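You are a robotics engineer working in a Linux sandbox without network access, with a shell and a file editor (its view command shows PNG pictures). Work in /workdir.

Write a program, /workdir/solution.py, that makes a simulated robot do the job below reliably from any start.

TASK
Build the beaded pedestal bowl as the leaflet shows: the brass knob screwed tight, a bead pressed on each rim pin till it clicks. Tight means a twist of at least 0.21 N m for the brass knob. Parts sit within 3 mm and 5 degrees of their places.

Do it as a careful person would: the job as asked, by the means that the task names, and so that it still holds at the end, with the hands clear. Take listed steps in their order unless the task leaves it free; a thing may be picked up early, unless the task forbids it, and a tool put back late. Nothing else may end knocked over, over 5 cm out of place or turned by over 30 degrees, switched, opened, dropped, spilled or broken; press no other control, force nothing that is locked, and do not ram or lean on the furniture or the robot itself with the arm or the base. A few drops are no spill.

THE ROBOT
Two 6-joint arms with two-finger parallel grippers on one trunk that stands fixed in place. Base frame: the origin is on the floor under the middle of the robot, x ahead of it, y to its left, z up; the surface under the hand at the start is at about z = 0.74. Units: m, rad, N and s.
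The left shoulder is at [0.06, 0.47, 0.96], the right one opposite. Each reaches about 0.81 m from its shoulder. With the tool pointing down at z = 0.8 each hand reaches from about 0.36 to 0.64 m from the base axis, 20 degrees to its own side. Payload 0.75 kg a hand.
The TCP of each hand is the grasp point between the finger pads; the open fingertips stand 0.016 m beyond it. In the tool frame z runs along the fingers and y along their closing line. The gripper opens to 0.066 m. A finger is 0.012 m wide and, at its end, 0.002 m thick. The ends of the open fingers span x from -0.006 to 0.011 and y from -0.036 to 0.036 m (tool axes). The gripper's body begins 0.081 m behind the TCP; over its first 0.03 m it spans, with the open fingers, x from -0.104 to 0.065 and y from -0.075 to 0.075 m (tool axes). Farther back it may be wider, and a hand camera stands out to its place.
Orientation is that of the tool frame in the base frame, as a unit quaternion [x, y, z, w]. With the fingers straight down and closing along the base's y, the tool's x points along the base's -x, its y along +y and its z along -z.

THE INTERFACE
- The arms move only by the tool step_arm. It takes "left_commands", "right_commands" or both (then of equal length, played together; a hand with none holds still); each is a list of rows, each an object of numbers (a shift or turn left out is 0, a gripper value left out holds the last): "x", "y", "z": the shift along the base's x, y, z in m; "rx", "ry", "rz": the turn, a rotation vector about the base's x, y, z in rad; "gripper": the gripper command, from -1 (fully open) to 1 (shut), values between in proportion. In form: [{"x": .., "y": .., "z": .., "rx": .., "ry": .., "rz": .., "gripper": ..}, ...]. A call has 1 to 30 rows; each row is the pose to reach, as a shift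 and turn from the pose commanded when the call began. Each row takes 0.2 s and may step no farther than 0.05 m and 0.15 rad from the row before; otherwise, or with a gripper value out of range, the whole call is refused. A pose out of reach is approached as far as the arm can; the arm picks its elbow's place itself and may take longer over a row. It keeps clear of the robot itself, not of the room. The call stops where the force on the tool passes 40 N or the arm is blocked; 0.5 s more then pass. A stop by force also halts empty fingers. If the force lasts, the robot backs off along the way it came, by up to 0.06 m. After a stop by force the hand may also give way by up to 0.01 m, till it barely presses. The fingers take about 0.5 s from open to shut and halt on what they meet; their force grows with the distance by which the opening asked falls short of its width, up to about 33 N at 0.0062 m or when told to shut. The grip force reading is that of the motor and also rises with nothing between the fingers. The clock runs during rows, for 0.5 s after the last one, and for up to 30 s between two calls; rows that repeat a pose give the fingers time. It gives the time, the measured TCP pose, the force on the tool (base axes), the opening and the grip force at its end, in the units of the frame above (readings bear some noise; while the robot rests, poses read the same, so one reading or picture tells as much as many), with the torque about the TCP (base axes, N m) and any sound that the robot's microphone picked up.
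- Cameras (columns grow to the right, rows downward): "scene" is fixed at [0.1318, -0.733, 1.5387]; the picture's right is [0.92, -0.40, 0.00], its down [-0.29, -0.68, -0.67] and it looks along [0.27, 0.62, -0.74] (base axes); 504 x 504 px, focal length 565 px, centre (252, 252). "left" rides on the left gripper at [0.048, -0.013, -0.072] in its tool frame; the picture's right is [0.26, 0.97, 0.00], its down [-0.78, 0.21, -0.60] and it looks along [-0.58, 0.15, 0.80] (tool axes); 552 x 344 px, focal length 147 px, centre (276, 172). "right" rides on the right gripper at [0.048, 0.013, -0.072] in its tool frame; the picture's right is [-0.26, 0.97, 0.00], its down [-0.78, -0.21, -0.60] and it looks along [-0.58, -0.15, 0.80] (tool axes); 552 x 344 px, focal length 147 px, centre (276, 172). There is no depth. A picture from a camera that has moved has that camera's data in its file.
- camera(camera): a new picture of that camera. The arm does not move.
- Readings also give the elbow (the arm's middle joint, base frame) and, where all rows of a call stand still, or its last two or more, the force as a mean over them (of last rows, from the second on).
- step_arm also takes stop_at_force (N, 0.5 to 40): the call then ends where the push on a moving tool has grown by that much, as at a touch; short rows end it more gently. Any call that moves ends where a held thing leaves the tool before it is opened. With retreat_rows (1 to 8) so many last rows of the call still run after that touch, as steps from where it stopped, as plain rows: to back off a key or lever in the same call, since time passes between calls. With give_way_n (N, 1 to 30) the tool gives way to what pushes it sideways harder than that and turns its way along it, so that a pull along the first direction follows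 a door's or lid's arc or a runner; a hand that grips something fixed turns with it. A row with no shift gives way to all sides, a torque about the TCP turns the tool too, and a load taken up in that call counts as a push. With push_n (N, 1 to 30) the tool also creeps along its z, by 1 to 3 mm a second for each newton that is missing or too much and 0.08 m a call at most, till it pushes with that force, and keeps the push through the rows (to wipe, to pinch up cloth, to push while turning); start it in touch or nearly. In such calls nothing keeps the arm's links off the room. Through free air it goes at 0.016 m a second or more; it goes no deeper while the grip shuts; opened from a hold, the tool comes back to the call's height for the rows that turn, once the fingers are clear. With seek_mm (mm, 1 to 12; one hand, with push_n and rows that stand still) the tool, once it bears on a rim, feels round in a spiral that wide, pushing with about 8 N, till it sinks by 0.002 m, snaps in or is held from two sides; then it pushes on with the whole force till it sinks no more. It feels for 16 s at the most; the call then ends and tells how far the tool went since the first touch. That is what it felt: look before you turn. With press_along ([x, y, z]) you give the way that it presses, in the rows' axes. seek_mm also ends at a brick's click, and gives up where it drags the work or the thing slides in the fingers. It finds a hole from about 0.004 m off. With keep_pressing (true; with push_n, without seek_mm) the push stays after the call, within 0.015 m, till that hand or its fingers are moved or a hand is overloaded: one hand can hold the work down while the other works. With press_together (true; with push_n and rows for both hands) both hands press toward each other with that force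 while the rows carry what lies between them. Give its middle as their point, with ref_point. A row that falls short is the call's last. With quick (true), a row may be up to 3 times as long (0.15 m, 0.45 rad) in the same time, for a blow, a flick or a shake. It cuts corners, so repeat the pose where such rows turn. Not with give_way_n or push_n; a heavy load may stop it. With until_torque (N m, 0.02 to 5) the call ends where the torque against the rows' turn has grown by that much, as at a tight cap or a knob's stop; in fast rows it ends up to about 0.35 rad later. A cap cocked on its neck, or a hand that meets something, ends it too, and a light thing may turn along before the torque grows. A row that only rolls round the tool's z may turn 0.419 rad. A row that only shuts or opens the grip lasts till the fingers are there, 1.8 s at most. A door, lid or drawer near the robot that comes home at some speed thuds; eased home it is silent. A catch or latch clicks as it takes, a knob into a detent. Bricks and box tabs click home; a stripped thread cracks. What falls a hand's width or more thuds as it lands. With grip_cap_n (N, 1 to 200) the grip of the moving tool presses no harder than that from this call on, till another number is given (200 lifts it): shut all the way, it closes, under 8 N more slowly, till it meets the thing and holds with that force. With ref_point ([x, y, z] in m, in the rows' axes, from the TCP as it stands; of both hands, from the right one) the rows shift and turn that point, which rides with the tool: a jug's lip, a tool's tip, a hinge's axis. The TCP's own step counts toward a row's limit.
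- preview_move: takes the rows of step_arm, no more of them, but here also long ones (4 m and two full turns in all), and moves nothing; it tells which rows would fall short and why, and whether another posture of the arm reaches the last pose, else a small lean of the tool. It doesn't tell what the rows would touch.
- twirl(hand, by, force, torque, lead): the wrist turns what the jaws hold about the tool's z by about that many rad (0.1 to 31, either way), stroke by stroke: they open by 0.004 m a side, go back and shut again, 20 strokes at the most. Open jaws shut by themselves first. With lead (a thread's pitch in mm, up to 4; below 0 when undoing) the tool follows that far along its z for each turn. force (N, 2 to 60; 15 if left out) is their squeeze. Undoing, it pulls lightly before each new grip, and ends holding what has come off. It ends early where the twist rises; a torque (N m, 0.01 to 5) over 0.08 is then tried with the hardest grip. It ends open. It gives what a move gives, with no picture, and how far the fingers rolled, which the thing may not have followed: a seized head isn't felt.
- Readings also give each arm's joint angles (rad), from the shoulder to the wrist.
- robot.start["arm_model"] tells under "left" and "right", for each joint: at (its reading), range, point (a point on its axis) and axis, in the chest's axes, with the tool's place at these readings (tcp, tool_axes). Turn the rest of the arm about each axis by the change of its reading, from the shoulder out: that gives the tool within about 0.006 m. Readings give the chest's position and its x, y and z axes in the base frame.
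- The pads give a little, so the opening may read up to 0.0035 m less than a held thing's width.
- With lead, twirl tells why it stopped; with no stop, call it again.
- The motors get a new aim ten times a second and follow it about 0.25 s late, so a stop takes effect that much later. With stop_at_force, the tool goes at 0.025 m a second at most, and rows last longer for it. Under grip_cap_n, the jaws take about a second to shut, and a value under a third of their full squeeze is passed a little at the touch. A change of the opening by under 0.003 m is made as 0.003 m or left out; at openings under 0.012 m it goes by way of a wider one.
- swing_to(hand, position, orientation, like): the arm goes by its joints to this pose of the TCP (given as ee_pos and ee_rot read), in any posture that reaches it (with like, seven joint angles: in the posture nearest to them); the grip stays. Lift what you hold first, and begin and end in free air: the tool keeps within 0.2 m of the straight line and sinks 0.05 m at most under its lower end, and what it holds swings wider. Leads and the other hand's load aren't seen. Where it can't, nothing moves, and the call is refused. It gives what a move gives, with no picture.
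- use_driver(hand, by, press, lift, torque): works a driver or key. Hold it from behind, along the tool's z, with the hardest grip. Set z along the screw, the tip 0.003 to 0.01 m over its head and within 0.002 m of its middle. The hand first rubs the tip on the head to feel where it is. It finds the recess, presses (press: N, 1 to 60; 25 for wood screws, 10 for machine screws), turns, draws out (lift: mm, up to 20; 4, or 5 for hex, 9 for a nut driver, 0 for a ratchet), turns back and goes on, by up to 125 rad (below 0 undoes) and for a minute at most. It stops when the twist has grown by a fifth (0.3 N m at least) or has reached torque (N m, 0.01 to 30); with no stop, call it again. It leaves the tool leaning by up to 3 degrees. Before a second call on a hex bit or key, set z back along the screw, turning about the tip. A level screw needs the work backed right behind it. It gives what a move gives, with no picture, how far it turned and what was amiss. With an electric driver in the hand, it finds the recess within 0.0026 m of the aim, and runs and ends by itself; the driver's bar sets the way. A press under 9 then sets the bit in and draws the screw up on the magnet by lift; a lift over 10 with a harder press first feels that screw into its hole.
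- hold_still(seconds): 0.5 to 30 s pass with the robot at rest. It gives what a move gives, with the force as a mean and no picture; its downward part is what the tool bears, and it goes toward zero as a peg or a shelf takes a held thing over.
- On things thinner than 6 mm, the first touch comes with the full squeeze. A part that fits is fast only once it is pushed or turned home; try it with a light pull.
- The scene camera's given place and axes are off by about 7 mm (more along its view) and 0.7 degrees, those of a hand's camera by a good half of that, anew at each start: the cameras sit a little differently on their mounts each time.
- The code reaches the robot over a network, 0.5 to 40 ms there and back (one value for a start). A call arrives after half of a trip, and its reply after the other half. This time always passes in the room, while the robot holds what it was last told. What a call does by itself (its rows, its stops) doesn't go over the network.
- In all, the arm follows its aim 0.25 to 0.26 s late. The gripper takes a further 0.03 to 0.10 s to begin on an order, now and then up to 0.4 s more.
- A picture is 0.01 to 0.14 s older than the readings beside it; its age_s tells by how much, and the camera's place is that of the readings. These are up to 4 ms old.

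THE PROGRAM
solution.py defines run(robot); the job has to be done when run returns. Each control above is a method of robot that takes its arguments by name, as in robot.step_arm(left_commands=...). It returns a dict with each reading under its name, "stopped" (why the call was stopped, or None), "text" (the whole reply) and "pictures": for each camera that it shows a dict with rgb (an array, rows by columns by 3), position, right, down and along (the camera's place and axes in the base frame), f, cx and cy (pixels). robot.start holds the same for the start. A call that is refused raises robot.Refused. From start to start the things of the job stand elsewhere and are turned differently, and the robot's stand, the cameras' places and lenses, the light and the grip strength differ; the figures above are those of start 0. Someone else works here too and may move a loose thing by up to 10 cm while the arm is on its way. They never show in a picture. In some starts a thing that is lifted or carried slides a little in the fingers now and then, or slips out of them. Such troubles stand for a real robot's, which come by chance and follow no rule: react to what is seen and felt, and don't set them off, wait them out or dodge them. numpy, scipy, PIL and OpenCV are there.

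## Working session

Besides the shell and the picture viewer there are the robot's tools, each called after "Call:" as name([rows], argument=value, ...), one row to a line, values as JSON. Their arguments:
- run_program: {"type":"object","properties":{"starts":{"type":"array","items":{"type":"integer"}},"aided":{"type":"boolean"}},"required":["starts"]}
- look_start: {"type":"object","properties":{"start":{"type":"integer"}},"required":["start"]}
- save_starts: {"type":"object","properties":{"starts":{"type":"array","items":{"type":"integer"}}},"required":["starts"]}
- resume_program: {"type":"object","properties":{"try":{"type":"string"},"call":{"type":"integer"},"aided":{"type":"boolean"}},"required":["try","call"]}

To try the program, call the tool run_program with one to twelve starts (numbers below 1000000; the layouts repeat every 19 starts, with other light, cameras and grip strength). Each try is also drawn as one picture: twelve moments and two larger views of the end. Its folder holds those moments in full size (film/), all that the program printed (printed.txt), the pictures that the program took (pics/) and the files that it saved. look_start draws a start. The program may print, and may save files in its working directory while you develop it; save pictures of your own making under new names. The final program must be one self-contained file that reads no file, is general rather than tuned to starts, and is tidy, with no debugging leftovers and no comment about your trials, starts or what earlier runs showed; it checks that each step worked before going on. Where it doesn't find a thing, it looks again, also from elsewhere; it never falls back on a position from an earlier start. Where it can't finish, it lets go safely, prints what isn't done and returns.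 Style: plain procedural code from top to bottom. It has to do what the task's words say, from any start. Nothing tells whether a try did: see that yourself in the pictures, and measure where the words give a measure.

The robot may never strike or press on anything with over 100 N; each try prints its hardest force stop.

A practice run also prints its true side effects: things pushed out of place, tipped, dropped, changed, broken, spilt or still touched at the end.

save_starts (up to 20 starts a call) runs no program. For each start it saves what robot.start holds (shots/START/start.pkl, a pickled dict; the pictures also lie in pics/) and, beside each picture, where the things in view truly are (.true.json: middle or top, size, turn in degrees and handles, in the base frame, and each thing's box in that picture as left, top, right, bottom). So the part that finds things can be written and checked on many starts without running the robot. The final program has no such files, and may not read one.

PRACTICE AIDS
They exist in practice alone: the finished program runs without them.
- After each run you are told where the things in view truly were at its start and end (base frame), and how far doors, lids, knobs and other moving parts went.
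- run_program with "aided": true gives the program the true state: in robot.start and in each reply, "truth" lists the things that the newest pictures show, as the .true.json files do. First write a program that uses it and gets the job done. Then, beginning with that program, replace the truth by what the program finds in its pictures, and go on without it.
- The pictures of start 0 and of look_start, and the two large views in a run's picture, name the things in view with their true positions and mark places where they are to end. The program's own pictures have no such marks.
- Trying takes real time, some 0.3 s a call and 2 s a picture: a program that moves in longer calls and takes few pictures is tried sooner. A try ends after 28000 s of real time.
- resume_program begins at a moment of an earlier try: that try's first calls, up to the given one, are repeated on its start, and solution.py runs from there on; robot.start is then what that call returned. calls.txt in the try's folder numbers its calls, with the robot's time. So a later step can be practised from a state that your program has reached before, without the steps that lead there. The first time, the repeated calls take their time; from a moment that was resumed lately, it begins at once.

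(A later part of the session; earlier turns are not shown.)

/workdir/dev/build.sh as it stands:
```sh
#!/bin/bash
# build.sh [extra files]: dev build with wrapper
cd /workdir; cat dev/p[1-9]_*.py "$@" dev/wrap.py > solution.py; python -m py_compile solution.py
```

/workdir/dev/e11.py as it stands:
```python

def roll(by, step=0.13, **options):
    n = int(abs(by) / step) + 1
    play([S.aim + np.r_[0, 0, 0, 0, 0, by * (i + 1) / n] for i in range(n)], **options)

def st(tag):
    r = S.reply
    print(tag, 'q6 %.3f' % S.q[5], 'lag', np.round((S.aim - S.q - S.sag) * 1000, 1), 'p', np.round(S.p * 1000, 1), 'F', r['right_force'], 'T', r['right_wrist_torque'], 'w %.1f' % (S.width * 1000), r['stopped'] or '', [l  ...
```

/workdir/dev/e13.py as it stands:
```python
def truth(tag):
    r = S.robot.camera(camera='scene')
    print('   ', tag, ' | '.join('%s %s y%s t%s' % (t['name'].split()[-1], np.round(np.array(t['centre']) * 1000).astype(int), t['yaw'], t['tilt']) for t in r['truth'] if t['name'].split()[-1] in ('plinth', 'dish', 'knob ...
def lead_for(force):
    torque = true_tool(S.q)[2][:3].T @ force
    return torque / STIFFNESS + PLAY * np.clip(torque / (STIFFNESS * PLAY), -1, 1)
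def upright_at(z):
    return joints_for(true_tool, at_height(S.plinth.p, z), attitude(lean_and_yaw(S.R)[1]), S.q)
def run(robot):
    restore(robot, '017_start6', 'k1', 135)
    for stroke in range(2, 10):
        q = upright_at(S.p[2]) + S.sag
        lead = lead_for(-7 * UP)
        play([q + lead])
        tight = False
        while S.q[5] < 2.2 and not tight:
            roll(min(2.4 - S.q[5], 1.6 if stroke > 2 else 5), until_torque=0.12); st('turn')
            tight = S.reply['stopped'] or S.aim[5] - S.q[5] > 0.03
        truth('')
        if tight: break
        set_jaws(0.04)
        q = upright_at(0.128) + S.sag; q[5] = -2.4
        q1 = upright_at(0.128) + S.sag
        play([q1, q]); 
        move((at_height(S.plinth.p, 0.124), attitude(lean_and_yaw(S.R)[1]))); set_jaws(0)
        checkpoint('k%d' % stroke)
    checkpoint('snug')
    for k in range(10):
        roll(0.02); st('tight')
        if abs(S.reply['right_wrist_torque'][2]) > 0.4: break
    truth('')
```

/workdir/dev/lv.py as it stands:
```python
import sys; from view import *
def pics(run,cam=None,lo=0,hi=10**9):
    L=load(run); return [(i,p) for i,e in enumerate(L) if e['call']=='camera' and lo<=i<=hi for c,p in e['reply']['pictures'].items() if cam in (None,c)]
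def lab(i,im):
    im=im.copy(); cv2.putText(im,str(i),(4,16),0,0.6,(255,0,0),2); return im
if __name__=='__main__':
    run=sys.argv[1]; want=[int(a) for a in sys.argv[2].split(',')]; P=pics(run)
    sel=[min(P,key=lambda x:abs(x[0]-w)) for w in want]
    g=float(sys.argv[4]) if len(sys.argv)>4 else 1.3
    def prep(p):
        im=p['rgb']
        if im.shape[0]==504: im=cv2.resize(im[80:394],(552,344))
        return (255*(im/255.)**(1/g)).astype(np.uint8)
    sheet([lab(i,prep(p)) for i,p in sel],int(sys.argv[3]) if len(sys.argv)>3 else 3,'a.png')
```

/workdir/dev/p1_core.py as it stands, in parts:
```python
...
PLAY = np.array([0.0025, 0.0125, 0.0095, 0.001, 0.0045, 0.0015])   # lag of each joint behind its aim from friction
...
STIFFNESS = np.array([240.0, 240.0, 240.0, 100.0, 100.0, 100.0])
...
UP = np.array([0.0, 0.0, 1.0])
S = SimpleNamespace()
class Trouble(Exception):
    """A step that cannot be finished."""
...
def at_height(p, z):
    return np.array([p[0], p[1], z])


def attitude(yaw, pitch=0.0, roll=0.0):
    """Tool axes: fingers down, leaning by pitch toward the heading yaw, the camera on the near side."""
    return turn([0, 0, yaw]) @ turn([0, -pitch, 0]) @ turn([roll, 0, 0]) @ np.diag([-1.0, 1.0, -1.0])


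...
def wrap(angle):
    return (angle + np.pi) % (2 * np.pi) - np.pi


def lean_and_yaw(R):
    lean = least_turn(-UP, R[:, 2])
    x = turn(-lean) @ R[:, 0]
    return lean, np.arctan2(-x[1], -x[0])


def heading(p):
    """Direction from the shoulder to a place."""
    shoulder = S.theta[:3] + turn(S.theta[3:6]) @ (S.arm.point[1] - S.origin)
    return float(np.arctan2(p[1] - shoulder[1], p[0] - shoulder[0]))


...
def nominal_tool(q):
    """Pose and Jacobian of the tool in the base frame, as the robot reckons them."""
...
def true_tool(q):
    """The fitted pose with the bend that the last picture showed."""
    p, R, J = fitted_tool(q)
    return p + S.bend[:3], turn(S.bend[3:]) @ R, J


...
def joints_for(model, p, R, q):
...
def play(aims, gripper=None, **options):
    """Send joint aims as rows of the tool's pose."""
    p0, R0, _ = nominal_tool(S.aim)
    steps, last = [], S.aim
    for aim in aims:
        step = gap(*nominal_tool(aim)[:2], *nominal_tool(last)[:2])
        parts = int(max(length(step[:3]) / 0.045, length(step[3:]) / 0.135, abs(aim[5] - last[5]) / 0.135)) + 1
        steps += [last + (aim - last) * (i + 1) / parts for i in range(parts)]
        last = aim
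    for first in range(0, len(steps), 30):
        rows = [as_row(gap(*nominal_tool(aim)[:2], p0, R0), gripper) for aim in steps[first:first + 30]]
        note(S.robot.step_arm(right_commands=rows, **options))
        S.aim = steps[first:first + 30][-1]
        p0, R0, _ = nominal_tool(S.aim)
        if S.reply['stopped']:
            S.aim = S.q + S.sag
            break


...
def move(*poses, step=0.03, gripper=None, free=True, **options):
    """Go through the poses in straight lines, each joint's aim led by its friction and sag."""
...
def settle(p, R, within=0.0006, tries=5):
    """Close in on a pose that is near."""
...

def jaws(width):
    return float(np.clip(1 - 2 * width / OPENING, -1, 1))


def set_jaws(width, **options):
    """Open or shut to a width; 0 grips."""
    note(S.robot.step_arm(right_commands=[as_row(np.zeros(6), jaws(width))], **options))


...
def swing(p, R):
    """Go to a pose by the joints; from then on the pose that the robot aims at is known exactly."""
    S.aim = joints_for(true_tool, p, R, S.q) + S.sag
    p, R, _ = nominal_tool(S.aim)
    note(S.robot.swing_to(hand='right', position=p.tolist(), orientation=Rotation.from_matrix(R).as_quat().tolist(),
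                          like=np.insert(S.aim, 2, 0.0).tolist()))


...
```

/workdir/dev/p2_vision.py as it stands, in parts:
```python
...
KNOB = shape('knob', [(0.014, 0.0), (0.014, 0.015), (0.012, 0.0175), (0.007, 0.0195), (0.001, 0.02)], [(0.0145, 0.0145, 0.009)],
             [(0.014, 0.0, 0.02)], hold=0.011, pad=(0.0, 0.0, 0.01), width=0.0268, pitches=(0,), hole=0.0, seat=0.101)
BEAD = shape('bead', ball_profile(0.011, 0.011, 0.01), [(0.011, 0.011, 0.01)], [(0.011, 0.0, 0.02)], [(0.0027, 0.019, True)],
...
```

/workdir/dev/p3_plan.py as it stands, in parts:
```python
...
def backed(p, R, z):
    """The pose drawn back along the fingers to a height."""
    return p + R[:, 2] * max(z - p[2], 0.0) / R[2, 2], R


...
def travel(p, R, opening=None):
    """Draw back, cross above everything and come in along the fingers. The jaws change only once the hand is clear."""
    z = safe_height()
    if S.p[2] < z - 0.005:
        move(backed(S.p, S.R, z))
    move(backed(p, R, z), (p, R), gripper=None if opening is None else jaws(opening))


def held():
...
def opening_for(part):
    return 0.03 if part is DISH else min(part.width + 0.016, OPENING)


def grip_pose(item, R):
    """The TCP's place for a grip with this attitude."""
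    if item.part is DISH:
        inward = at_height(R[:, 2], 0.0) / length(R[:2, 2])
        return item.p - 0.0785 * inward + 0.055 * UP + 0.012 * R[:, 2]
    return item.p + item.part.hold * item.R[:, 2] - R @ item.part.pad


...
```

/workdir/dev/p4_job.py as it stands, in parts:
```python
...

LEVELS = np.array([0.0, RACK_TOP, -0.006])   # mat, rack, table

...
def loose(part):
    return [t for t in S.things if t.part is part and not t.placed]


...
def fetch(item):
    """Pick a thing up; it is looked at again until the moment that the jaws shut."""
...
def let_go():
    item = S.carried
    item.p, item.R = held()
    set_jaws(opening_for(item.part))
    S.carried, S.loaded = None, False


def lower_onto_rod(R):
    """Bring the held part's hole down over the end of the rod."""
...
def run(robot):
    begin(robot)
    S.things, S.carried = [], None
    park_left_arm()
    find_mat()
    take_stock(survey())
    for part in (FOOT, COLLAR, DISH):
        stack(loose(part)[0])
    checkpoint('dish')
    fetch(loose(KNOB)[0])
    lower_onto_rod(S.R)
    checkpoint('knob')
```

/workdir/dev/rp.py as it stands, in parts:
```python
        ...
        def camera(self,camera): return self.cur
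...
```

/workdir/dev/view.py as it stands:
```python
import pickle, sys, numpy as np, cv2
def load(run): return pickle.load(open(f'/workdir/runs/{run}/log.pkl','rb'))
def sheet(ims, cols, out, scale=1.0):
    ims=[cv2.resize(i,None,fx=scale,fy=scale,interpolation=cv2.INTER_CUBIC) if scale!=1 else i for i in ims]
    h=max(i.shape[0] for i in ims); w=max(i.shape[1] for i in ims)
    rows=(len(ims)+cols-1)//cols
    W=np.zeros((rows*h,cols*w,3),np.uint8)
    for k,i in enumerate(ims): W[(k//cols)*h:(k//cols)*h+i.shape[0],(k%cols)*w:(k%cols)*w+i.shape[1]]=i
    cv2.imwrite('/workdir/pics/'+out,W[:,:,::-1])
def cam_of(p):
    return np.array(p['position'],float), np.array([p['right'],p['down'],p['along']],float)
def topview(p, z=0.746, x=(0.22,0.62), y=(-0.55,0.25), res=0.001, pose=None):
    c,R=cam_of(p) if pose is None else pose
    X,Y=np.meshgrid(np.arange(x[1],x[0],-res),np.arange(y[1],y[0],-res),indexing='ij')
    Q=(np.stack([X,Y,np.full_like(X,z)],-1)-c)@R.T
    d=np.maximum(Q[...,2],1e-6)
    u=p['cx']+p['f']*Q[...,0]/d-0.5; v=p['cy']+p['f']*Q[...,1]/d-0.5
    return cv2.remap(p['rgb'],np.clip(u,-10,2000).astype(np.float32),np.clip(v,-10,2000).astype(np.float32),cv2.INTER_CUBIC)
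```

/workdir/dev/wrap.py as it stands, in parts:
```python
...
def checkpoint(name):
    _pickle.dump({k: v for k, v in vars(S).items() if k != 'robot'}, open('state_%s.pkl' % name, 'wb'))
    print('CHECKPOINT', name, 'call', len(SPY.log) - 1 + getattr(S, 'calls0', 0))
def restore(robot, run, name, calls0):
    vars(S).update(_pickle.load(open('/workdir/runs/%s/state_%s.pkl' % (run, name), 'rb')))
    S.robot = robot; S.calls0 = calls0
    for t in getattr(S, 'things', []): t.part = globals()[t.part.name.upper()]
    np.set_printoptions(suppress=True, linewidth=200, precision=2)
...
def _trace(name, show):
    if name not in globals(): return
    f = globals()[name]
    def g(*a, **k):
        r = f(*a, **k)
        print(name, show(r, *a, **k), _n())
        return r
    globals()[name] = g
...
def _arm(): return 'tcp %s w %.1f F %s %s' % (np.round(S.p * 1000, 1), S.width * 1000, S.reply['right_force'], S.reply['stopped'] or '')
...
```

```bash
cd /workdir; d=$(ls -d runs/* | tail -1); echo $d; cat $d/printed.txt | cut -c1-170 | head -32
```

```text
runs/018_start6
turn q6 2.393 lag [ 0.4 24.6 14.3 -1.5  2.7  6.4] p [ 49.9  -0.  121.1] F [4.7, 4.6, 13.1] T [-0.1, 0.05, 0.07] w 26.7  []
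     plinth [ 453 -147  801] y-90.0 t0 | dish [ 453 -147  877] y-88.0 t0 | knob [ 453 -147  860] y-178.0 t0
CHECKPOINT k2 call 144
turn q6 -0.810 lag [-0.5 27.6 12.9  1.4  2.  11. ] p [ 49.9  -0.2 123.1] F [-1.5, -2.2, 12.5] T [0.07, -0.2, 0.04] w 26.7  []
turn q6 0.791 lag [-1.  26.4 11.4 -1.6  5.1 10.2] p [ 49.4   0.4 122.1] F [-0.5, -1.1, 9.6] T [0.09, -0.19, 0.06] w 26.7  []
turn q6 2.395 lag [-1.1 24.9 13.3 -0.5  5.1  6.3] p [ 49.7   0.6 121.8] F [-0.1, -0.4, 9.9] T [-0.05, -0.09, 0.04] w 26.7  []
     plinth [ 452 -147  801] y-90.0 t0 | dish [ 453 -147  877] y-88.0 t0 | knob [ 452 -147  859] y-88.0 t0
CHECKPOINT k3 call 154
turn q6 -0.801 lag [ 0.2 26.3 12.6 -0.6  3.2  6.6] p [ 49.9  -0.1 122.6] F [-1.6, -1.2, 12.2] T [0.09, -0.19, 0.07] w 26.7  []
turn q6 0.792 lag [-0.7 26.6  9.5 -1.5  7.7 13.4] p [ 49.5   0.2 121.9] F [-0.8, -0.8, 9.9] T [0.05, -0.23, 0.07] w 26.7  []
turn q6 2.395 lag [-0.9 24.4 12.7 -0.4  7.3 10.5] p [ 49.9   0.6 121.6] F [2.4, 1.9, 13.4] T [0.03, -0.08, 0.04] w 26.7  []
     plinth [ 452 -147  801] y-90.0 t0 | dish [ 453 -147  877] y-88.0 t0 | knob [ 452 -147  858] y2.0 t0
CHECKPOINT k4 call 164
turn q6 -0.813 lag [ 0.5 27.7 11.8 -0.9  1.3 12.6] p [ 49.6  -0.5 120.7] F [-2.2, -1.7, 11.4] T [0.03, -0.18, 0.08] w 26.7  []
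turn q6 0.791 lag [-1.6 27.2 10.1 -0.7  4.8  8.8] p [ 49.    0.3 120. ] F [4.8, 3.8, 15.0] T [-0.16, 0.15, 0.05] w 26.7  []
turn q6 2.398 lag [-1.6 23.3 15.8 -0.7  1.4  1.7] p [ 49.4   0.7 119.6] F [-2.4, -1.9, 10.1] T [0.24, -0.1, 0.04] w 26.7  []
     plinth [ 452 -148  801] y-90.0 t0 | dish [ 452 -148  877] y-88.0 t0 | knob [ 452 -148  857] y92.0 t0
CHECKPOINT k5 call 174
turn q6 -0.796 lag [-0.9 27.2 11.9 -0.4  1.1 -1.3] p [ 49.2  -0.  120.4] F [-1.9, -1.9, 10.3] T [0.18, -0.11, 0.01] w 26.7  []
turn q6 0.799 lag [-1.6 26.  12.1  1.2  3.   3.8] p [ 49.4   0.1 119.9] F [4.3, 3.2, 12.9] T [-0.08, 0.13, 0.07] w 26.7  []
turn q6 2.396 lag [-1.  27.4 10.  -0.2  4.2  6.8] p [ 49.1  -0.1 120. ] F [-2.4, -2.4, 8.6] T [0.11, -0.22, 0.04] w 26.7  []
     plinth [ 452 -148  801] y-90.0 t0 | dish [ 452 -148  877] y-88.0 t0 | knob [ 452 -148  857] y-179.0 t0
CHECKPOINT k6 call 184
turn q6 -0.801 lag [ 0.6 28.1 10.6 -0.4  2.1  6.9] p [ 49.5  -0.7 122.9] F [-1.7, -0.9, 14.4] T [0.02, -0.05, 0.04] w 26.9  []
turn q6 0.801 lag [-1.5 27.5 10.5 -1.5  2.3  4.8] p [ 48.7   0.1 122.6] F [1.6, 2.7, 12.5] T [-0.16, 0.08, 0.06] w 26.9  []
turn q6 2.072 lag [-0. -0.  0. -0.  0.  0.] p [ 49.2   0.8 121.7] F [2.4, 2.7, 1.8] T [-0.16, 0.17, -0.17] w 26.9 stopped in row 11 (right hand): the torque grew by the a
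     plinth [ 452 -148  801] y-90.0 t0 | dish [ 452 -148  877] y-89.0 t0 | knob [ 452 -148  856] y-67.0 t0
CHECKPOINT snug call 189
tight q6 2.072 lag [-0.1  0.2 -0.1 -0.  -0.1 20. ] p [ 49.2   0.8 121.7] F [-2.2, -1.0, -0.5] T [0.24, -0.15, -0.11] w 26.9  []
tight q6 2.072 lag [-0. -0.  0. -0.  0. 40.] p [ 49.2   0.8 121.7] F [2.9, 1.8, 1.7] T [-0.19, 0.26, 0.15] w 26.9  []
tight q6 2.077 lag [-0.1  0.2 -0.1  0.  -0.1 55.1] p [ 49.2   0.9 121.7] F [-4.0, -3.5, 0.6] T [0.1, -0.25, 0.24] w 26.9  []
tight q6 2.096 lag [ 0. -0. -0.  0. -0. 56.] p [ 49.2   0.8 121.7] F [3.6, 1.7, 2.3] T [-0.09, 0.22, 0.19] w 26.9  []
```

```bash
cd /workdir
python - <<'EOF'
s=open('dev/e13.py').read()
s=s[:s.index('def run(robot)')]+'''def run(robot):
    restore(robot, '018_start6', 'k6', 184)
    q = upright_at(S.p[2]) + S.sag
    play([q + lead_for(-9 * UP)])
    roll(1.6 - S.q[5]); st('turn')
    for k in range(30):
        roll(0.05); st('tight')
        if k % 3 == 2: truth('')
        if abs(S.reply['right_wrist_torque'][2]) > 0.55 or S.q[5] > 2.95: break
    truth('')
'''
open('dev/e13.py','w').write(s)
EOF
dev/build.sh dev/e11.py dev/e13.py
```

```text
(no output)
```

Call:
resume_program(try="018_start6", call=184, aided=true)

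```text
start 6: the program ran to its end; ended at 314 s after 41 calls; force stops 0; side effects: pb knob is still touched; picture: runs/019_start6/film.png
truly, at the start (base frame, m): marble plinth middle [0.453, -0.147, 0.801], turned -90.0 degrees; flared foot middle [0.318, -0.022, 0.772], turned -90.0 degrees; wooden collar middle [0.303, -0.117, 0.759], turned -90.0 degrees; fluted dish middle [0.453, 0.108, 0.781], turned -90.0 degrees; brass knob middle [0.303, -0.197, 0.756], turned -90.0 degrees; rim bead middle [0.313, -0.287, 0.766], turned -90.0 degrees; rim bead middle [0.313, -0.339, 0.766], turned -90.0 degrees; rim bead middle [0.313, -0.391, 0.766], turned -90.0 degrees; rim bead middle [0.313, -0.443, 0.766], turned -90.0 degrees; rim bead middle [0.383, -0.287, 0.766], turned -90.0 degrees; rim bead middle [0.383, -0.339, 0.766], turned -90.0 degrees; rim bead middle [0.383, -0.391, 0.766], turned -90.0 degrees; rim bead middle [0.383, -0.443, 0.766], turned -90.0 degrees; rim bead middle [0.453, -0.287, 0.766], turned -90.0 degrees; rim bead middle [0.453, -0.339, 0.766], turned -90.0 degrees; rim bead middle [0.453, -0.391, 0.766], turned -90.0 degrees
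truly, at the end (base frame, m): marble plinth middle [0.452, -0.165, 0.802], turned -106.0 degrees; flared foot middle [0.452, -0.164, 0.79], turned -106.0 degrees; wooden collar middle [0.453, -0.165, 0.829], turned -107.0 degrees; fluted dish middle [0.452, -0.164, 0.878], turned -109.0 degrees; brass knob middle [0.452, -0.165, 0.856], turned -84.0 degrees; rim bead middle [0.312, -0.287, 0.766], turned -90.0 degrees; rim bead middle [0.312, -0.339, 0.766], turned -90.0 degrees; rim bead middle [0.312, -0.391, 0.766], turned -90.0 degrees; rim bead middle [0.312, -0.443, 0.766], turned -90.0 degrees; rim bead middle [0.382, -0.287, 0.766], turned -90.0 degrees; rim bead middle [0.382, -0.339, 0.766], turned -90.0 degrees; rim bead middle [0.382, -0.391, 0.766], turned -90.0 degrees; rim bead middle [0.382, -0.443, 0.766], turned -90.0 degrees; rim bead middle [0.452, -0.287, 0.766], turned -90.0 degrees; rim bead middle [0.452, -0.339, 0.766], turned -90.0 degrees; rim bead middle [0.452, -0.391, 0.766], turned -90.0 degrees
2.279 lag [-3.8 19.9 16.9 -0.4  9.3 14.6] p [ 48.8   1.6 117.4] F [5.2, 4.3, 6.3] T [-0.06, 0.01, 0.09] w 25.8  []
tight q6 2.323 lag [-2.3 19.5 17.4  3.5  7.8 20.6] p [ 49.6   0.3 117.3] F [8.1, 5.0, 7.6] T [-0.06, 0.02, 0.21] w 25.6  []
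     plinth [ 452 -154  802] y-95.0 t0 | dish [ 453 -153  877] y-98.0 t0 | knob [ 452 -154  856] y-67.0 t0
tight q6 2.367 lag [-1.9 19.5 17.2  3.6  9.4 26.7] p [ 49.9   0.3 117.3] F [7.7, 5.9, 6.2] T [-0.13, 0.02, 0.23] w 25.4  []
tight q6 2.412 lag [-1.4 19.5 17.4  3.4  9.7 31.5] p [ 50.2   0.2 117.3] F [8.8, 6.5, 7.2] T [-0.12, 0.02, 0.25] w 25.4  []
tight q6 2.471 lag [-1.5 19.7 17.3  3.3 12.6 22.4] p [ 50.6   0.6 117.4] F [7.6, 5.4, 8.0] T [-0.11, 0.06, 0.17] w 25.3  []
     plinth [ 452 -154  802] y-96.0 t0 | dish [ 453 -154  877] y-99.0 t0 | knob [ 452 -154  856] y-71.0 t0
tight q6 2.522 lag [ 4.6 19.3 17.1  1.5  9.6 21.7] p [ 51.8  -1.9 117.2] F [8.1, 6.3, 6.3] T [-0.08, 0.06, 0.16] w 25.3  []
tight q6 2.559 lag [ 5.9 19.5 16.2  1.6 10.7 34.7] p [ 52.2  -2.5 117. ] F [9.6, 5.9, 7.2] T [-0.07, 0.11, 0.22] w 25.3  []
tight q6 2.616 lag [ 6.4 19.5 16.   1.7 12.4 27.5] p [ 52.6  -2.5 117. ] F [9.4, 5.7, 7.0] T [-0.07, 0.04, 0.16] w 25.0  []
     plinth [ 453 -158  802] y-99.0 t0 | dish [ 453 -157  878] y-102.0 t0 | knob [ 453 -158  856] y-76.0 t0
tight q6 2.663 lag [ 8.2 19.2 15.9  3.7 12.4 30.6] p [ 53.4  -3.5 116.8] F [9.1, 3.7, 6.4] T [-0.01, 0.09, 0.24] w 25.0  []
tight q6 2.737 lag [ 9.3 19.8 14.3  5.3 14.5  6.7] p [ 53.9  -4.2 116.6] F [11.8, 8.5, 8.8] T [-0.09, 0.09, 0.07] w 24.6  []
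tight q6 2.772 lag [ 9.7 19.5 15.8  5.5 10.3 21.5] p [ 53.7  -4.6 116.9] F [6.9, 3.0, 6.4] T [0.01, 0.04, 0.15] w 24.3  []
     plinth [ 453 -160  802] y-102.0 t0 | dish [ 453 -160  878] y-104.0 t0 | knob [ 452 -160  856] y-80.0 t0
tight q6 2.834 lag [14.8 19.7 14.1  6.5  9.6  9.7] p [ 55.   -7.2 116.5] F [7.3, 3.4, 7.3] T [-0.04, 0.1, 0.04] w 24.2  []
tight q6 2.876 lag [14.5 19.8 14.1  8.4  9.5 17.5] p [ 55.1  -7.4 116.6] F [5.5, 0.8, 5.7] T [0.02, 0.01, 0.16] w 23.8  []
tight q6 2.918 lag [16.6 18.4 14.7 10.4  7.7 25.6] p [ 55.7  -8.7 116.1] F [5.2, 0.7, 6.3] T [0.16, -0.02, 0.15] w 23.7  []
     plinth [ 452 -164  801] y-106.0 t0 | dish [ 453 -164  877] y-109.0 t0 | knob [ 452 -164  856] y-84.0 t0
tight q6 2.965 lag [17.2 18.4 14.7 10.5  7.7 28.5] p [ 55.9  -8.9 116.1] F [6.2, -0.3, 5.5] T [-0.06, -0.16, 0.23] w 23.4  []
     plinth [ 452 -165  802] y-106.0 t0 | dish [ 452 -164  878] y-109.0 t0 | knob [ 452 -165  856] y-84.0 t0
```

```bash
cd /workdir; d=$(ls -d runs/* | tail -1); echo $d; cat $d/printed.txt | cut -c1-170 | head -14
```

```text
runs/019_start6
turn q6 1.587 lag [-2.3 25.3 15.1 -1.4  4.1  6.6] p [ 48.4   0.4 119.6] F [4.1, 3.2, 9.7] T [0.03, 0.12, 0.04] w 26.9  []
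tight q6 1.632 lag [-4.  24.7 14.6 -0.3  3.9 11.8] p [ 47.8   0.8 119.2] F [1.1, 1.3, 8.1] T [-0.02, -0.16, 0.08] w 26.9  []
tight q6 1.688 lag [-3.9 24.6 14.7 -0.4  4.   5.6] p [ 47.8   0.8 119.1] F [-0.8, -1.0, 7.9] T [0.16, -0.04, 0.05] w 26.9  []
tight q6 1.730 lag [-4.3 23.7 15.2 -1.6  4.  13.7] p [ 47.6   1.2 118.9] F [2.9, 2.3, 7.9] T [-0.16, 0.07, 0.06] w 27.0  []
     plinth [ 452 -148  802] y-91.0 t0 | dish [ 452 -148  878] y-92.0 t0 | knob [ 452 -148  856] y-38.0 t0
tight q6 1.787 lag [-5.8 22.8 16.  -1.6  5.2  6.5] p [ 47.4   2.  118.6] F [-0.1, 1.1, 7.6] T [0.1, 0.01, 0.05] w 26.7  []
tight q6 1.838 lag [-6.6 22.2 16.4 -0.6  5.5  5.8] p [ 47.4   2.2 118.4] F [1.2, 2.9, 8.2] T [0.07, 0.04, 0.06] w 26.7  []
tight q6 1.888 lag [-7.8 21.5 17.2 -0.4  5.6  5.7] p [ 47.2   2.8 118.3] F [2.0, 2.5, 7.5] T [0.05, 0.08, 0.09] w 26.4  []
     plinth [ 452 -149  802] y-91.0 t0 | dish [ 452 -148  878] y-94.0 t0 | knob [ 452 -149  856] y-39.0 t0
tight q6 1.929 lag [-8.1 20.3 17.8 -1.6  5.7 14.6] p [ 47.    3.2 117.9] F [3.2, 3.2, 7.2] T [-0.09, 0.03, 0.15] w 26.1  []
tight q6 1.983 lag [-8.3 20.1 17.6 -3.2  5.7 11. ] p [ 46.7   3.4 117.7] F [2.7, 2.5, 5.9] T [0.11, -0.01, 0.1] w 26.1  []
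tight q6 2.033 lag [-8.3 20.1 17.7 -1.3  5.8 10.9] p [ 46.9   3.2 117.7] F [1.9, 1.8, 6.7] T [0.15, 0.03, 0.1] w 26.1  []
     plinth [ 451 -150  802] y-92.0 t0 | dish [ 452 -149  878] y-94.0 t0 | knob [ 451 -150  856] y-46.0 t0
tight q6 2.079 lag [-7.8 19.8 17.7 -0.4  5.9 14.6] p [ 47.2   2.9 117.6] F [5.6, 5.9, 8.0] T [0.06, 0.16, 0.01] w 26.1  []
```

```bash
cd /workdir/dev
python - <<'EOF'
from view import *
for run,lo in (('018_start6',46),('019_start6',0)):
    L=load(run)
    for i,e in enumerate(L[lo:lo+16],lo):
        r=e.get('reply',{})
        if 'right_ee_pos' in r and e['call']!='camera': print(run,i,e['call'],len(e['args'].get('right_commands',[])),r['time'],r['right_ee_pos'],r['right_gripper_width'],r['right_gripper_force'],r['right_force'],r['right_wrist_torque'])
print(L[3]['reply']['text'])
EOF
python lv.py 019_start6 5,13,21,29,41 3
```

```text
018_start6 46 step_arm 30 281.4 [0.4519, -0.1454, 0.8718] 0.0397 0.1 [3.1, 2.2, -0.9] [-0.14, 0.05, 0.03]
018_start6 47 step_arm 7 283.3 [0.4518, -0.1459, 0.8721] 0.0397 0.0 [3.2, 2.2, -1.3] [-0.1, 0.1, 0.03]
018_start6 48 step_arm 1 284.2 [0.4528, -0.1454, 0.8719] 0.0397 0.2 [7.5, 6.1, -0.5] [-0.1, 0.09, 0.0]
018_start6 49 step_arm 1 285.2 [0.4526, -0.1461, 0.8714] 0.0269 31.8 [6.2, 4.4, 0.2] [-0.22, 0.04, -0.03]
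018_start6 50 step_arm 1 285.9 [0.4526, -0.1461, 0.8713] 0.0269 31.8 [0.2, -0.8, 11.4] [-0.13, 0.02, -0.03]
018_start6 51 step_arm 13 289.4 [0.4521, -0.1468, 0.8702] 0.0269 32.2 [-1.7, -0.9, 14.4] [0.02, -0.05, 0.04]
018_start6 52 step_arm 13 292.6 [0.4513, -0.1459, 0.8698] 0.0269 31.9 [1.6, 2.7, 12.5] [-0.16, 0.08, 0.06]
018_start6 53 step_arm 13 295.6 [0.4519, -0.1452, 0.8688] 0.0269 31.7 [2.4, 2.7, 1.8] [-0.16, 0.17, -0.17]
018_start6 55 step_arm 1 296.3 [0.4518, -0.1452, 0.8689] 0.0269 32.4 [-2.2, -1.0, -0.5] [0.24, -0.15, -0.11]
018_start6 56 step_arm 1 297.0 [0.4519, -0.1452, 0.8688] 0.0269 31.6 [2.9, 1.8, 1.7] [-0.19, 0.26, 0.15]
018_start6 57 step_arm 1 297.8 [0.4518, -0.1452, 0.8689] 0.0269 31.7 [-4.0, -3.5, 0.6] [0.1, -0.25, 0.24]
018_start6 58 step_arm 1 298.5 [0.4519, -0.1452, 0.8688] 0.0269 31.5 [3.6, 1.7, 2.3] [-0.09, 0.22, 0.19]
018_start6 59 step_arm 1 299.2 [0.4518, -0.1453, 0.8689] 0.0269 32.0 [-4.4, -4.1, 0.8] [0.1, -0.21, 0.3]
018_start6 60 step_arm 1 299.9 [0.4518, -0.1453, 0.8688] 0.0269 32.3 [3.3, 0.9, 1.2] [-0.12, 0.16, 0.27]
018_start6 61 step_arm 1 300.6 [0.4519, -0.1451, 0.8688] 0.0269 32.2 [2.2, 1.8, 3.1] [-0.12, 0.15, 0.29]
019_start6 0 start 0 285.2 [0.4529, -0.1462, 0.8714] 0.0269 31.8 [5.2, 4.4, 0.2] [-0.2, 0.04, -0.04]
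019_start6 1 step_arm 1 285.9 [0.453, -0.1461, 0.8709] 0.027 32.3 [-3.1, -2.0, 13.9] [0.17, -0.07, -0.07]
019_start6 2 step_arm 30 292.6 [0.4515, -0.1459, 0.8671] 0.0267 32.4 [3.1, 2.7, 10.2] [0.09, -0.06, 0.0]
019_start6 3 step_arm 1 293.4 [0.4512, -0.1455, 0.8668] 0.0269 32.3 [4.1, 3.2, 9.7] [0.03, 0.12, 0.04]
019_start6 4 step_arm 1 294.2 [0.4506, -0.1452, 0.8663] 0.0269 31.5 [1.1, 1.3, 8.1] [-0.02, -0.16, 0.08]
019_start6 5 step_arm 1 294.9 [0.4507, -0.1452, 0.8662] 0.0269 32.4 [-0.8, -1.0, 7.9] [0.16, -0.04, 0.05]
019_start6 6 step_arm 1 295.6 [0.4504, -0.1448, 0.8661] 0.027 32.2 [2.9, 2.3, 7.9] [-0.16, 0.07, 0.06]
019_start6 8 step_arm 1 296.6 [0.4501, -0.1441, 0.8658] 0.0267 32.0 [-0.1, 1.1, 7.6] [0.1, 0.01, 0.05]
019_start6 9 step_arm 1 297.3 [0.45, -0.1438, 0.8656] 0.0267 32.0 [1.2, 2.9, 8.2] [0.07, 0.04, 0.06]
019_start6 10 step_arm 1 298.0 [0.4499, -0.1433, 0.8654] 0.0264 31.6 [2.0, 2.5, 7.5] [0.05, 0.08, 0.09]
019_start6 12 step_arm 1 298.7 [0.4497, -0.1428, 0.8651] 0.0261 31.9 [3.2, 3.2, 7.2] [-0.09, 0.03, 0.15]
019_start6 13 step_arm 1 299.4 [0.4494, -0.1426, 0.8649] 0.0261 32.4 [2.7, 2.5, 5.9] [0.11, -0.01, 0.1]
019_start6 14 step_arm 1 300.2 [0.4497, -0.1428, 0.8649] 0.0261 32.2 [1.9, 1.8, 6.7] [0.15, 0.03, 0.1]
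time: 293.4
left_ee_pos: [0.3285, 0.4485, 1.0376]
left_ee_rot: [0.002, 1.0, -0.003, -0.004]
left_force: [-0.7, 0.5, 1.3]
left_wrist_torque: [-0.01, -0.03, -0.01]
left_gripper_width: 0.0659
left_gripper_force: 0.1
left_joint angles: [0.075, -0.286, 0.0, 1.948, 0.007, 1.489, 0.07]
left_elbow: [0.033, 0.4719, 1.2651]
right_ee_pos: [0.4512, -0.1455, 0.8668]
right_ee_rot: [0.43, 0.903, -0.001, 0.005]
right_force: [4.1, 3.2, 9.7]
right_wrist_torque: [0.03, 0.12, 0.04]
right_gripper_width: 0.0269
right_gripper_force: 32.3
right_joint angles: [0.696, 0.632, 0.0, 1.281, -0.009, 1.229, 1.587]
right_elbow: [0.233, -0.3258, 1.1671]
right joints allow a turn about the tool's z of: [1.396, -4.538]
chest position: [0.0, 0.0001, 0.9602]
chest axes: [[1.0, 0.0, 0.0], [0.0, 1.0, -0.0001], [0.0, 0.0001, 1.0]]
```

View /workdir/runs/019_start6/film.png

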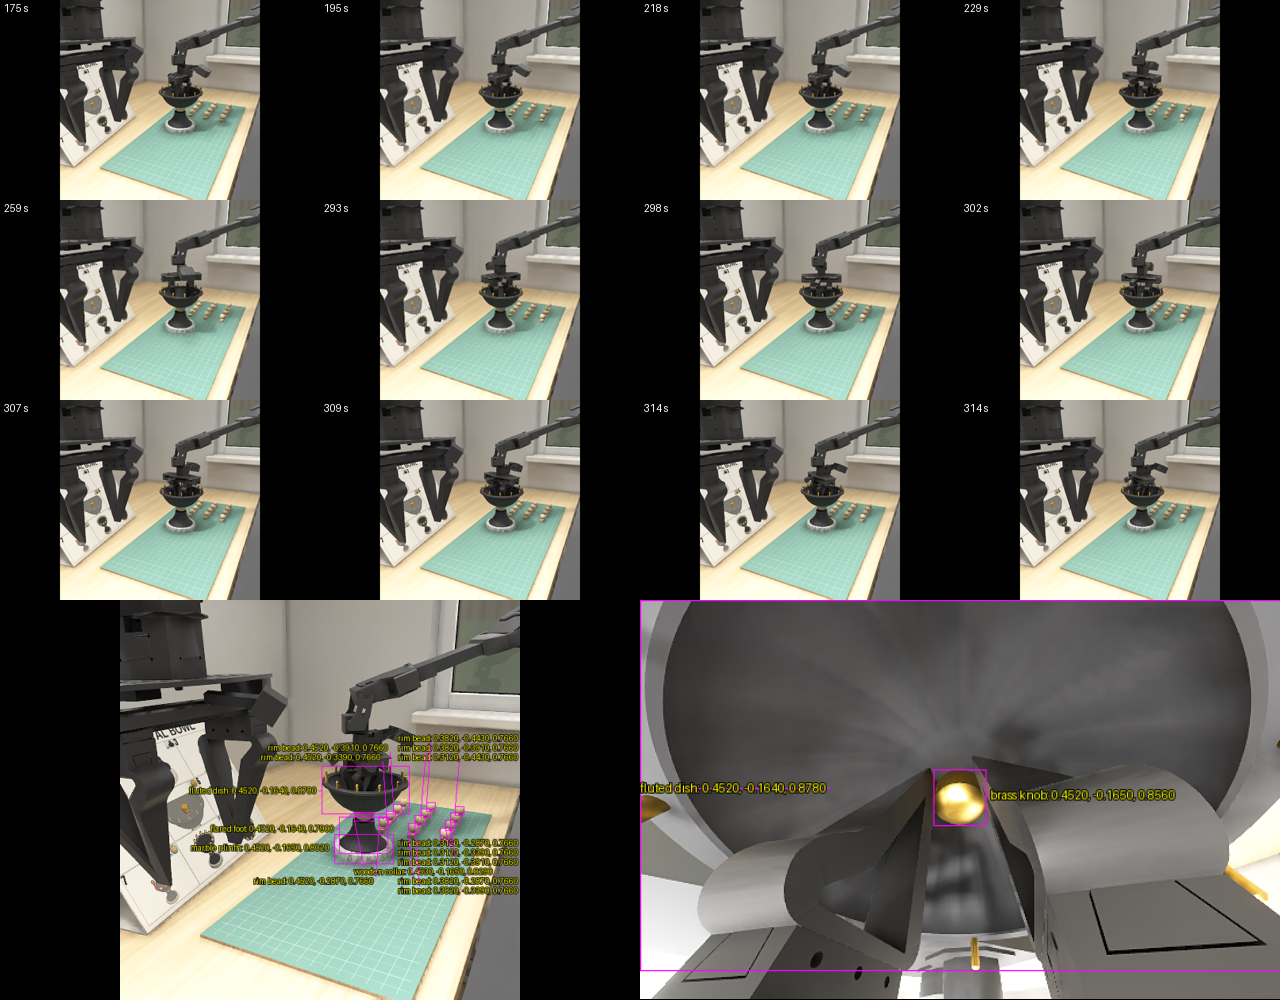

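```bash
cd /workdir; python - <<'EOF'
s=open('dev/p1_core.py').read()
s=s.replace("""        if S.reply['stopped']:
            S.aim = S.q + S.sag
            break
""","""        if S.reply['stopped']:
            S.aim, S.exact = S.q + S.sag, False
            break
""")
s=s.replace("""    S.aim = joints_for(true_tool, p, R, S.q) + S.sag
    p, R, _ = nominal_tool(S.aim)
""","""    S.aim, S.exact = joints_for(true_tool, p, R, S.q) + S.sag, True
    p, R, _ = nominal_tool(S.aim)
""")
s=s.replace('''def jaws(width):''','''def lead_for(force):
    """How far the joints' aims must lie ahead for the tool to push with this force."""
    bend = true_tool(S.q)[2][:3].T @ force / STIFFNESS
    return bend + np.clip(bend, -PLAY / 2, PLAY / 2)


def jaws(width):''')
open('dev/p1_core.py','w').write(s)
s=open('dev/p2_vision.py').read()
s=s.replace("hold=0.011, pad=(0.0, 0.0, 0.01), width=0.0268, pitches=(0,), hole=0.0, seat=0.101","hold=0.011, pad=(0.002, 0.0, 0.01), width=0.0268, pitches=(0,), hole=0.0, seat=0.1")
open('dev/p2_vision.py','w').write(s)
s=open('dev/p3_plan.py').read()
s=s.replace("""        move(backed(S.p, S.R, z))
""","""        move(backed(S.p, S.R, z))
    if not S.exact:
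        swing(S.p + 0.01 * UP, S.R)
""")
open('dev/p3_plan.py','w').write(s)
s=open('dev/p4_job.py').read()
s=s.replace('''def run(robot):''','''def twist(by, torque):
    """Turn the gripped knob about the rod, bearing down so that the plinth stays put. True where the torque ends it."""
    yaw, rows, z = lean_and_yaw(S.R)[1], int(by / 0.12) + 1, S.p[2]
    q, lead, aims = S.q, lead_for(-7 * UP), []
    for i in range(rows + 1):
        R = attitude(yaw - by * i / rows)
        q = joints_for(true_tool, at_height(S.plinth.p - R @ KNOB.pad, z), R, q)
        aims.append(q + S.sag + lead)
    play(aims[:1])
    play(aims[1:], until_torque=torque)
    return 'torque' in (S.reply['stopped'] or '')


def screw_down(item):
    """Turn the knob in strokes, till a fresh grip meets the full torque at once."""
    fetch(item)
    lower_onto_rod(attitude(heading(S.plinth.p) + STROKE))
    sunk = 0.0
    for _ in range(16):
        start = S.q[5]
        tight = twist(STROKE - start, TWIST)
        turned = S.q[5] - start
        sunk += THREAD * turned / (2 * np.pi)
        if S.carried:
            let_go()
        else:
            set_jaws(opening_for(KNOB))
        item.p, item.R, item.placed = at_height(S.plinth.p, max(KNOB.seat + 0.005 - sunk, KNOB.seat)), np.eye(3), True
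        if tight and turned < 0.6:
            return
        R = attitude(heading(S.plinth.p) + STROKE)
        play([joints_for(true_tool, S.p + 0.006 * UP, S.R, S.q) + S.sag])
        play([np.r_[S.aim[:5], -STROKE]])
        settle(grip_pose(item, R), R)
        set_jaws(0.0)
    raise Trouble('the knob did not come tight')


def run(robot):''')
s=s.replace("""    fetch(loose(KNOB)[0])
    lower_onto_rod(S.R)
    checkpoint('knob')""","""    screw_down(loose(KNOB)[0])
    checkpoint('knob')""")
s=s.replace("LEVELS = np.array","STROKE, THREAD, TWIST = 2.4, 0.001, 0.25   # the wrist's roll to either side, the thread's pitch, the torque\nLEVELS = np.array")
open('dev/p4_job.py','w').write(s)
s=open('dev/wrap.py').read()
s+='''_trace('twist', lambda r, *a, **k: '%s q6 %.2f T %s %s' % (r, S.q[5], S.reply['right_wrist_torque'], _arm()))
def truth(tag='', names=('plinth', 'dish', 'knob')):
    r = S.robot.camera(camera='scene')
    print('   ', tag, ' | '.join('%s %s y%s t%s' % (t['name'].split()[-1], np.round(np.array(t['centre']) * 1000).astype(int), t['yaw'], t['tilt']) for t in r.get('truth', []) if t['name'].split()[-1] in names))
'''
s=s.replace("S.robot = robot; S.calls0 = calls0","S.robot = robot; S.calls0 = calls0; S.exact = getattr(S, 'exact', True)")
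open('dev/wrap.py','w').write(s)
open('dev/e13.py','w').write('''
_tw = twist
def twist(*a):
    r = _tw(*a); rep = S.reply; truth(); return r
def run(robot):
    restore(robot, '013_start6', 'dish', 95)
    screw_down(loose(KNOB)[0])
    travel(at_height(S.p, 0.22), S.R)
    checkpoint('knob')
''')
EOF
dev/build.sh dev/e13.py
```

```text
(no output)
```

Call:
resume_program(try="013_start6", call=95, aided=true)

```text
start 6: the program ran to its end; ended at 178 s after 71 calls; force stops 0; side effects: pb knob is still touched; picture: runs/020_start6/film.png
truly, at the start (base frame, m): marble plinth middle [0.453, -0.147, 0.801], turned -90.0 degrees; flared foot middle [0.318, -0.022, 0.772], turned -90.0 degrees; wooden collar middle [0.303, -0.117, 0.759], turned -90.0 degrees; fluted dish middle [0.453, 0.108, 0.781], turned -90.0 degrees; brass knob middle [0.303, -0.197, 0.756], turned -90.0 degrees; rim bead middle [0.313, -0.287, 0.766], turned -90.0 degrees; rim bead middle [0.313, -0.339, 0.766], turned -90.0 degrees; rim bead middle [0.313, -0.391, 0.766], turned -90.0 degrees; rim bead middle [0.313, -0.443, 0.766], turned -90.0 degrees; rim bead middle [0.383, -0.287, 0.766], turned -90.0 degrees; rim bead middle [0.383, -0.339, 0.766], turned -90.0 degrees; rim bead middle [0.383, -0.391, 0.766], turned -90.0 degrees; rim bead middle [0.383, -0.443, 0.766], turned -90.0 degrees; rim bead middle [0.453, -0.287, 0.766], turned -90.0 degrees; rim bead middle [0.453, -0.339, 0.766], turned -90.0 degrees; rim bead middle [0.453, -0.391, 0.766], turned -90.0 degrees
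truly, at the end (base frame, m): marble plinth middle [0.449, -0.15, 0.801], turned -91.0 degrees; flared foot middle [0.45, -0.15, 0.79], turned -90.0 degrees; wooden collar middle [0.449, -0.15, 0.829], turned -90.0 degrees; fluted dish middle [0.45, -0.15, 0.878], turned -89.0 degrees; brass knob middle [0.455, -0.148, 0.867], turned -82.0 degrees; rim bead middle [0.313, -0.287, 0.766], turned -90.0 degrees; rim bead middle [0.313, -0.339, 0.766], turned -90.0 degrees; rim bead middle [0.313, -0.391, 0.766], turned -90.0 degrees; rim bead middle [0.313, -0.443, 0.766], turned -90.0 degrees; rim bead middle [0.383, -0.287, 0.766], turned -90.0 degrees; rim bead middle [0.383, -0.339, 0.766], turned -90.0 degrees; rim bead middle [0.383, -0.391, 0.766], turned -90.0 degrees; rim bead middle [0.383, -0.443, 0.766], turned -90.0 degrees; rim bead middle [0.453, -0.287, 0.766], turned -90.0 degrees; rim bead middle [0.453, -0.339, 0.766], turned -90.0 degrees; rim bead middle [0.453, -0.391, 0.766], turned -90.0 degrees
.08 out 1.00 ring nan pins nan n 41 #10
see_held True held [ 2.8 -0.  21.7] p [ 50.1  -0.8 123.1] tilt [-0.1  0.5] sw 0.04 out 0.97 ring nan pins nan n 39 #13
see_held True held [ 2.8  0.  21.7] p [ 51.2  -1.9 115.6] tilt [0.5 0. ] sw 0.04 out 0.97 ring nan pins nan n 39 #15
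settle miss [-0.7  1.   0.2  0.4 -0.5  3.6] tcp [ 46.8   1.5 135.9] w 26.9 F [7.9, 6.9, -0.6]  #20
see_held True held [ 2.9 -0.1 21.4] p [ 48.3  -1.9 110.8] tilt [0.9 0.9] sw 0.03 out 1.00 ring nan pins nan n 40 #23
settle miss [-0.1 -0.4  0.8 -0.  -0.9 -2.2] tcp [ 47.4   0.  136.3] w 26.9 F [0.3, 0.8, -4.5]  #25
see_held True held [ 2.8 -0.1 21.4] p [ 49.6  -0.3 116.5] tilt [-0.1 -0.1] sw 0.03 out 1.00 ring nan pins nan n 40 #28
settle miss [ 0.  -0.1  0.7  0.8 -1.   2.1] tcp [ 47.7  -0.9 136.1] w 26.9 F [0.5, 1.8, 2.2]  #32
see_held True held [ 2.2 -0.1 21.2] p [ 50.9   0.6 116.9] tilt [0.3 0.2] sw 0.03 out 0.92 ring nan pins nan n 36 #35
settle miss [-0.6 -0.4 -3.7  0.3  0.1  0.3] tcp [ 48.2   1.  131.4] w 26.9 F [9.1, 7.3, -1.6]  #40
see_held True held [ 2.1 -0.1 21.2] p [ 48.8  -0.1 115.7] tilt [0.2 0.4] sw -0.03 out 0.79 ring nan pins nan n 31 #43
settle miss [ 0.1  0.5 -0.7  2.7 -3.8 -1. ] tcp [ 47.2   0.7 134.4] w 26.9 F [0.1, 0.4, 0.1]  #48
see_held True held [ 1.7  0.  21.4] p [ 50.1  -0.2 113.4] tilt [0.2 0.3] sw -0.13 out 0.64 ring nan pins nan n 25 #51
settle miss [-0.5 -0.1 -0.2 -1.  -1.   0.7] tcp [ 49.2  -0.3 135.3] w 26.9 F [0.8, 1.2, 0.2]  #56
see_held True held [ 1.4  0.  21.8] p [ 49.5   2.7 116. ] tilt [0.3 0.1] sw -0.20 out 0.62 ring nan pins nan n 25 #59
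settle miss [-0.5 -0.  -0.4  0.2 -0.3  1. ] tcp [ 48.2   1.6 135.4] w 26.9 F [8.9, 7.9, -0.8]  #62
see_held True held [ 0.8 -0.1 22.3] p [ 48.9  -0.  114.7] tilt [0.2 0.3] sw -0.35 out 0.53 ring nan pins nan n 21 #65
settle miss [-0.2 -0.3  1.9 -1.9  3.3 -0.8] tcp [ 48.7  -1.2 138.2] w 26.9 F [-6.2, -6.2, -1.1]  #70
Traceback (most recent call last):
  File "solution.py", line 991, in run
    _inner_run(SPY)
    ~~~~~~~~~~^^^^^
  File "solution.py", line 961, in run
    screw_down(loose(KNOB)[0])
    ~~~~~~~~~~^^^^^^^^^^^^^^^^
  File "solution.py", line 922, in screw_down
    lower_onto_rod(attitude(heading(S.plinth.p) + STROKE))
    ~~~~~~~~~~~~~~^^^^^^^^^^^^^^^^^^^^^^^^^^^^^^^^^^^^^^^^
  File "solution.py", line 1017, in g
    r = f(*a, **k)
  File "solution.py", line 891, in lower_onto_rod
    raise Trouble('the %s would not go onto the rod' % part.name)
<run_path>.Trouble: the knob would not go onto the rod
```

```bash
cd /workdir; d=$(ls -d runs/* | tail -1); echo $d; cat $d/printed.txt | cut -c1-170 | head -26
```

```text
runs/020_start6
plan_grip knob lean [ 0. -0.] yaw 169 #0
confirm knob True p [-99.8 -49.7  -0. ] tilt [-0.  0.] sw -0.15 out 0.92 ring nan pins nan n 66 #4
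confirm knob True p [-100.   -49.7   -0. ] tilt [-0.  0.] sw -0.15 out 1.00 ring nan pins nan n 66 #6
settle miss [-0.8 -0.4  0.1 -3.2  3.5  1.5] tcp [-102.7  -49.7   21.1] w 42.6 F [3.4, 3.0, -4.0]  #7
see_held True held [ 2.9 -0.1 21.8] p [-100.1  -49.6   24.4] tilt [-0.2 -0.2] sw -0.08 out 1.00 ring nan pins nan n 41 #10
see_held True held [ 2.8 -0.  21.7] p [ 50.1  -0.8 123.1] tilt [-0.1  0.5] sw 0.04 out 0.97 ring nan pins nan n 39 #13
see_held True held [ 2.8  0.  21.7] p [ 51.2  -1.9 115.6] tilt [0.5 0. ] sw 0.04 out 0.97 ring nan pins nan n 39 #15
settle miss [-0.7  1.   0.2  0.4 -0.5  3.6] tcp [ 46.8   1.5 135.9] w 26.9 F [7.9, 6.9, -0.6]  #20
see_held True held [ 2.9 -0.1 21.4] p [ 48.3  -1.9 110.8] tilt [0.9 0.9] sw 0.03 out 1.00 ring nan pins nan n 40 #23
settle miss [-0.1 -0.4  0.8 -0.  -0.9 -2.2] tcp [ 47.4   0.  136.3] w 26.9 F [0.3, 0.8, -4.5]  #25
see_held True held [ 2.8 -0.1 21.4] p [ 49.6  -0.3 116.5] tilt [-0.1 -0.1] sw 0.03 out 1.00 ring nan pins nan n 40 #28
settle miss [ 0.  -0.1  0.7  0.8 -1.   2.1] tcp [ 47.7  -0.9 136.1] w 26.9 F [0.5, 1.8, 2.2]  #32
see_held True held [ 2.2 -0.1 21.2] p [ 50.9   0.6 116.9] tilt [0.3 0.2] sw 0.03 out 0.92 ring nan pins nan n 36 #35
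settle miss [-0.6 -0.4 -3.7  0.3  0.1  0.3] tcp [ 48.2   1.  131.4] w 26.9 F [9.1, 7.3, -1.6]  #40
see_held True held [ 2.1 -0.1 21.2] p [ 48.8  -0.1 115.7] tilt [0.2 0.4] sw -0.03 out 0.79 ring nan pins nan n 31 #43
settle miss [ 0.1  0.5 -0.7  2.7 -3.8 -1. ] tcp [ 47.2   0.7 134.4] w 26.9 F [0.1, 0.4, 0.1]  #48
see_held True held [ 1.7  0.  21.4] p [ 50.1  -0.2 113.4] tilt [0.2 0.3] sw -0.13 out 0.64 ring nan pins nan n 25 #51
settle miss [-0.5 -0.1 -0.2 -1.  -1.   0.7] tcp [ 49.2  -0.3 135.3] w 26.9 F [0.8, 1.2, 0.2]  #56
see_held True held [ 1.4  0.  21.8] p [ 49.5   2.7 116. ] tilt [0.3 0.1] sw -0.20 out 0.62 ring nan pins nan n 25 #59
settle miss [-0.5 -0.  -0.4  0.2 -0.3  1. ] tcp [ 48.2   1.6 135.4] w 26.9 F [8.9, 7.9, -0.8]  #62
see_held True held [ 0.8 -0.1 22.3] p [ 48.9  -0.  114.7] tilt [0.2 0.3] sw -0.35 out 0.53 ring nan pins nan n 21 #65
settle miss [-0.2 -0.3  1.9 -1.9  3.3 -0.8] tcp [ 48.7  -1.2 138.2] w 26.9 F [-6.2, -6.2, -1.1]  #70
Traceback (most recent call last):
  File "solution.py", line 991, in run
    _inner_run(SPY)
    ~~~~~~~~~~^^^^^
```

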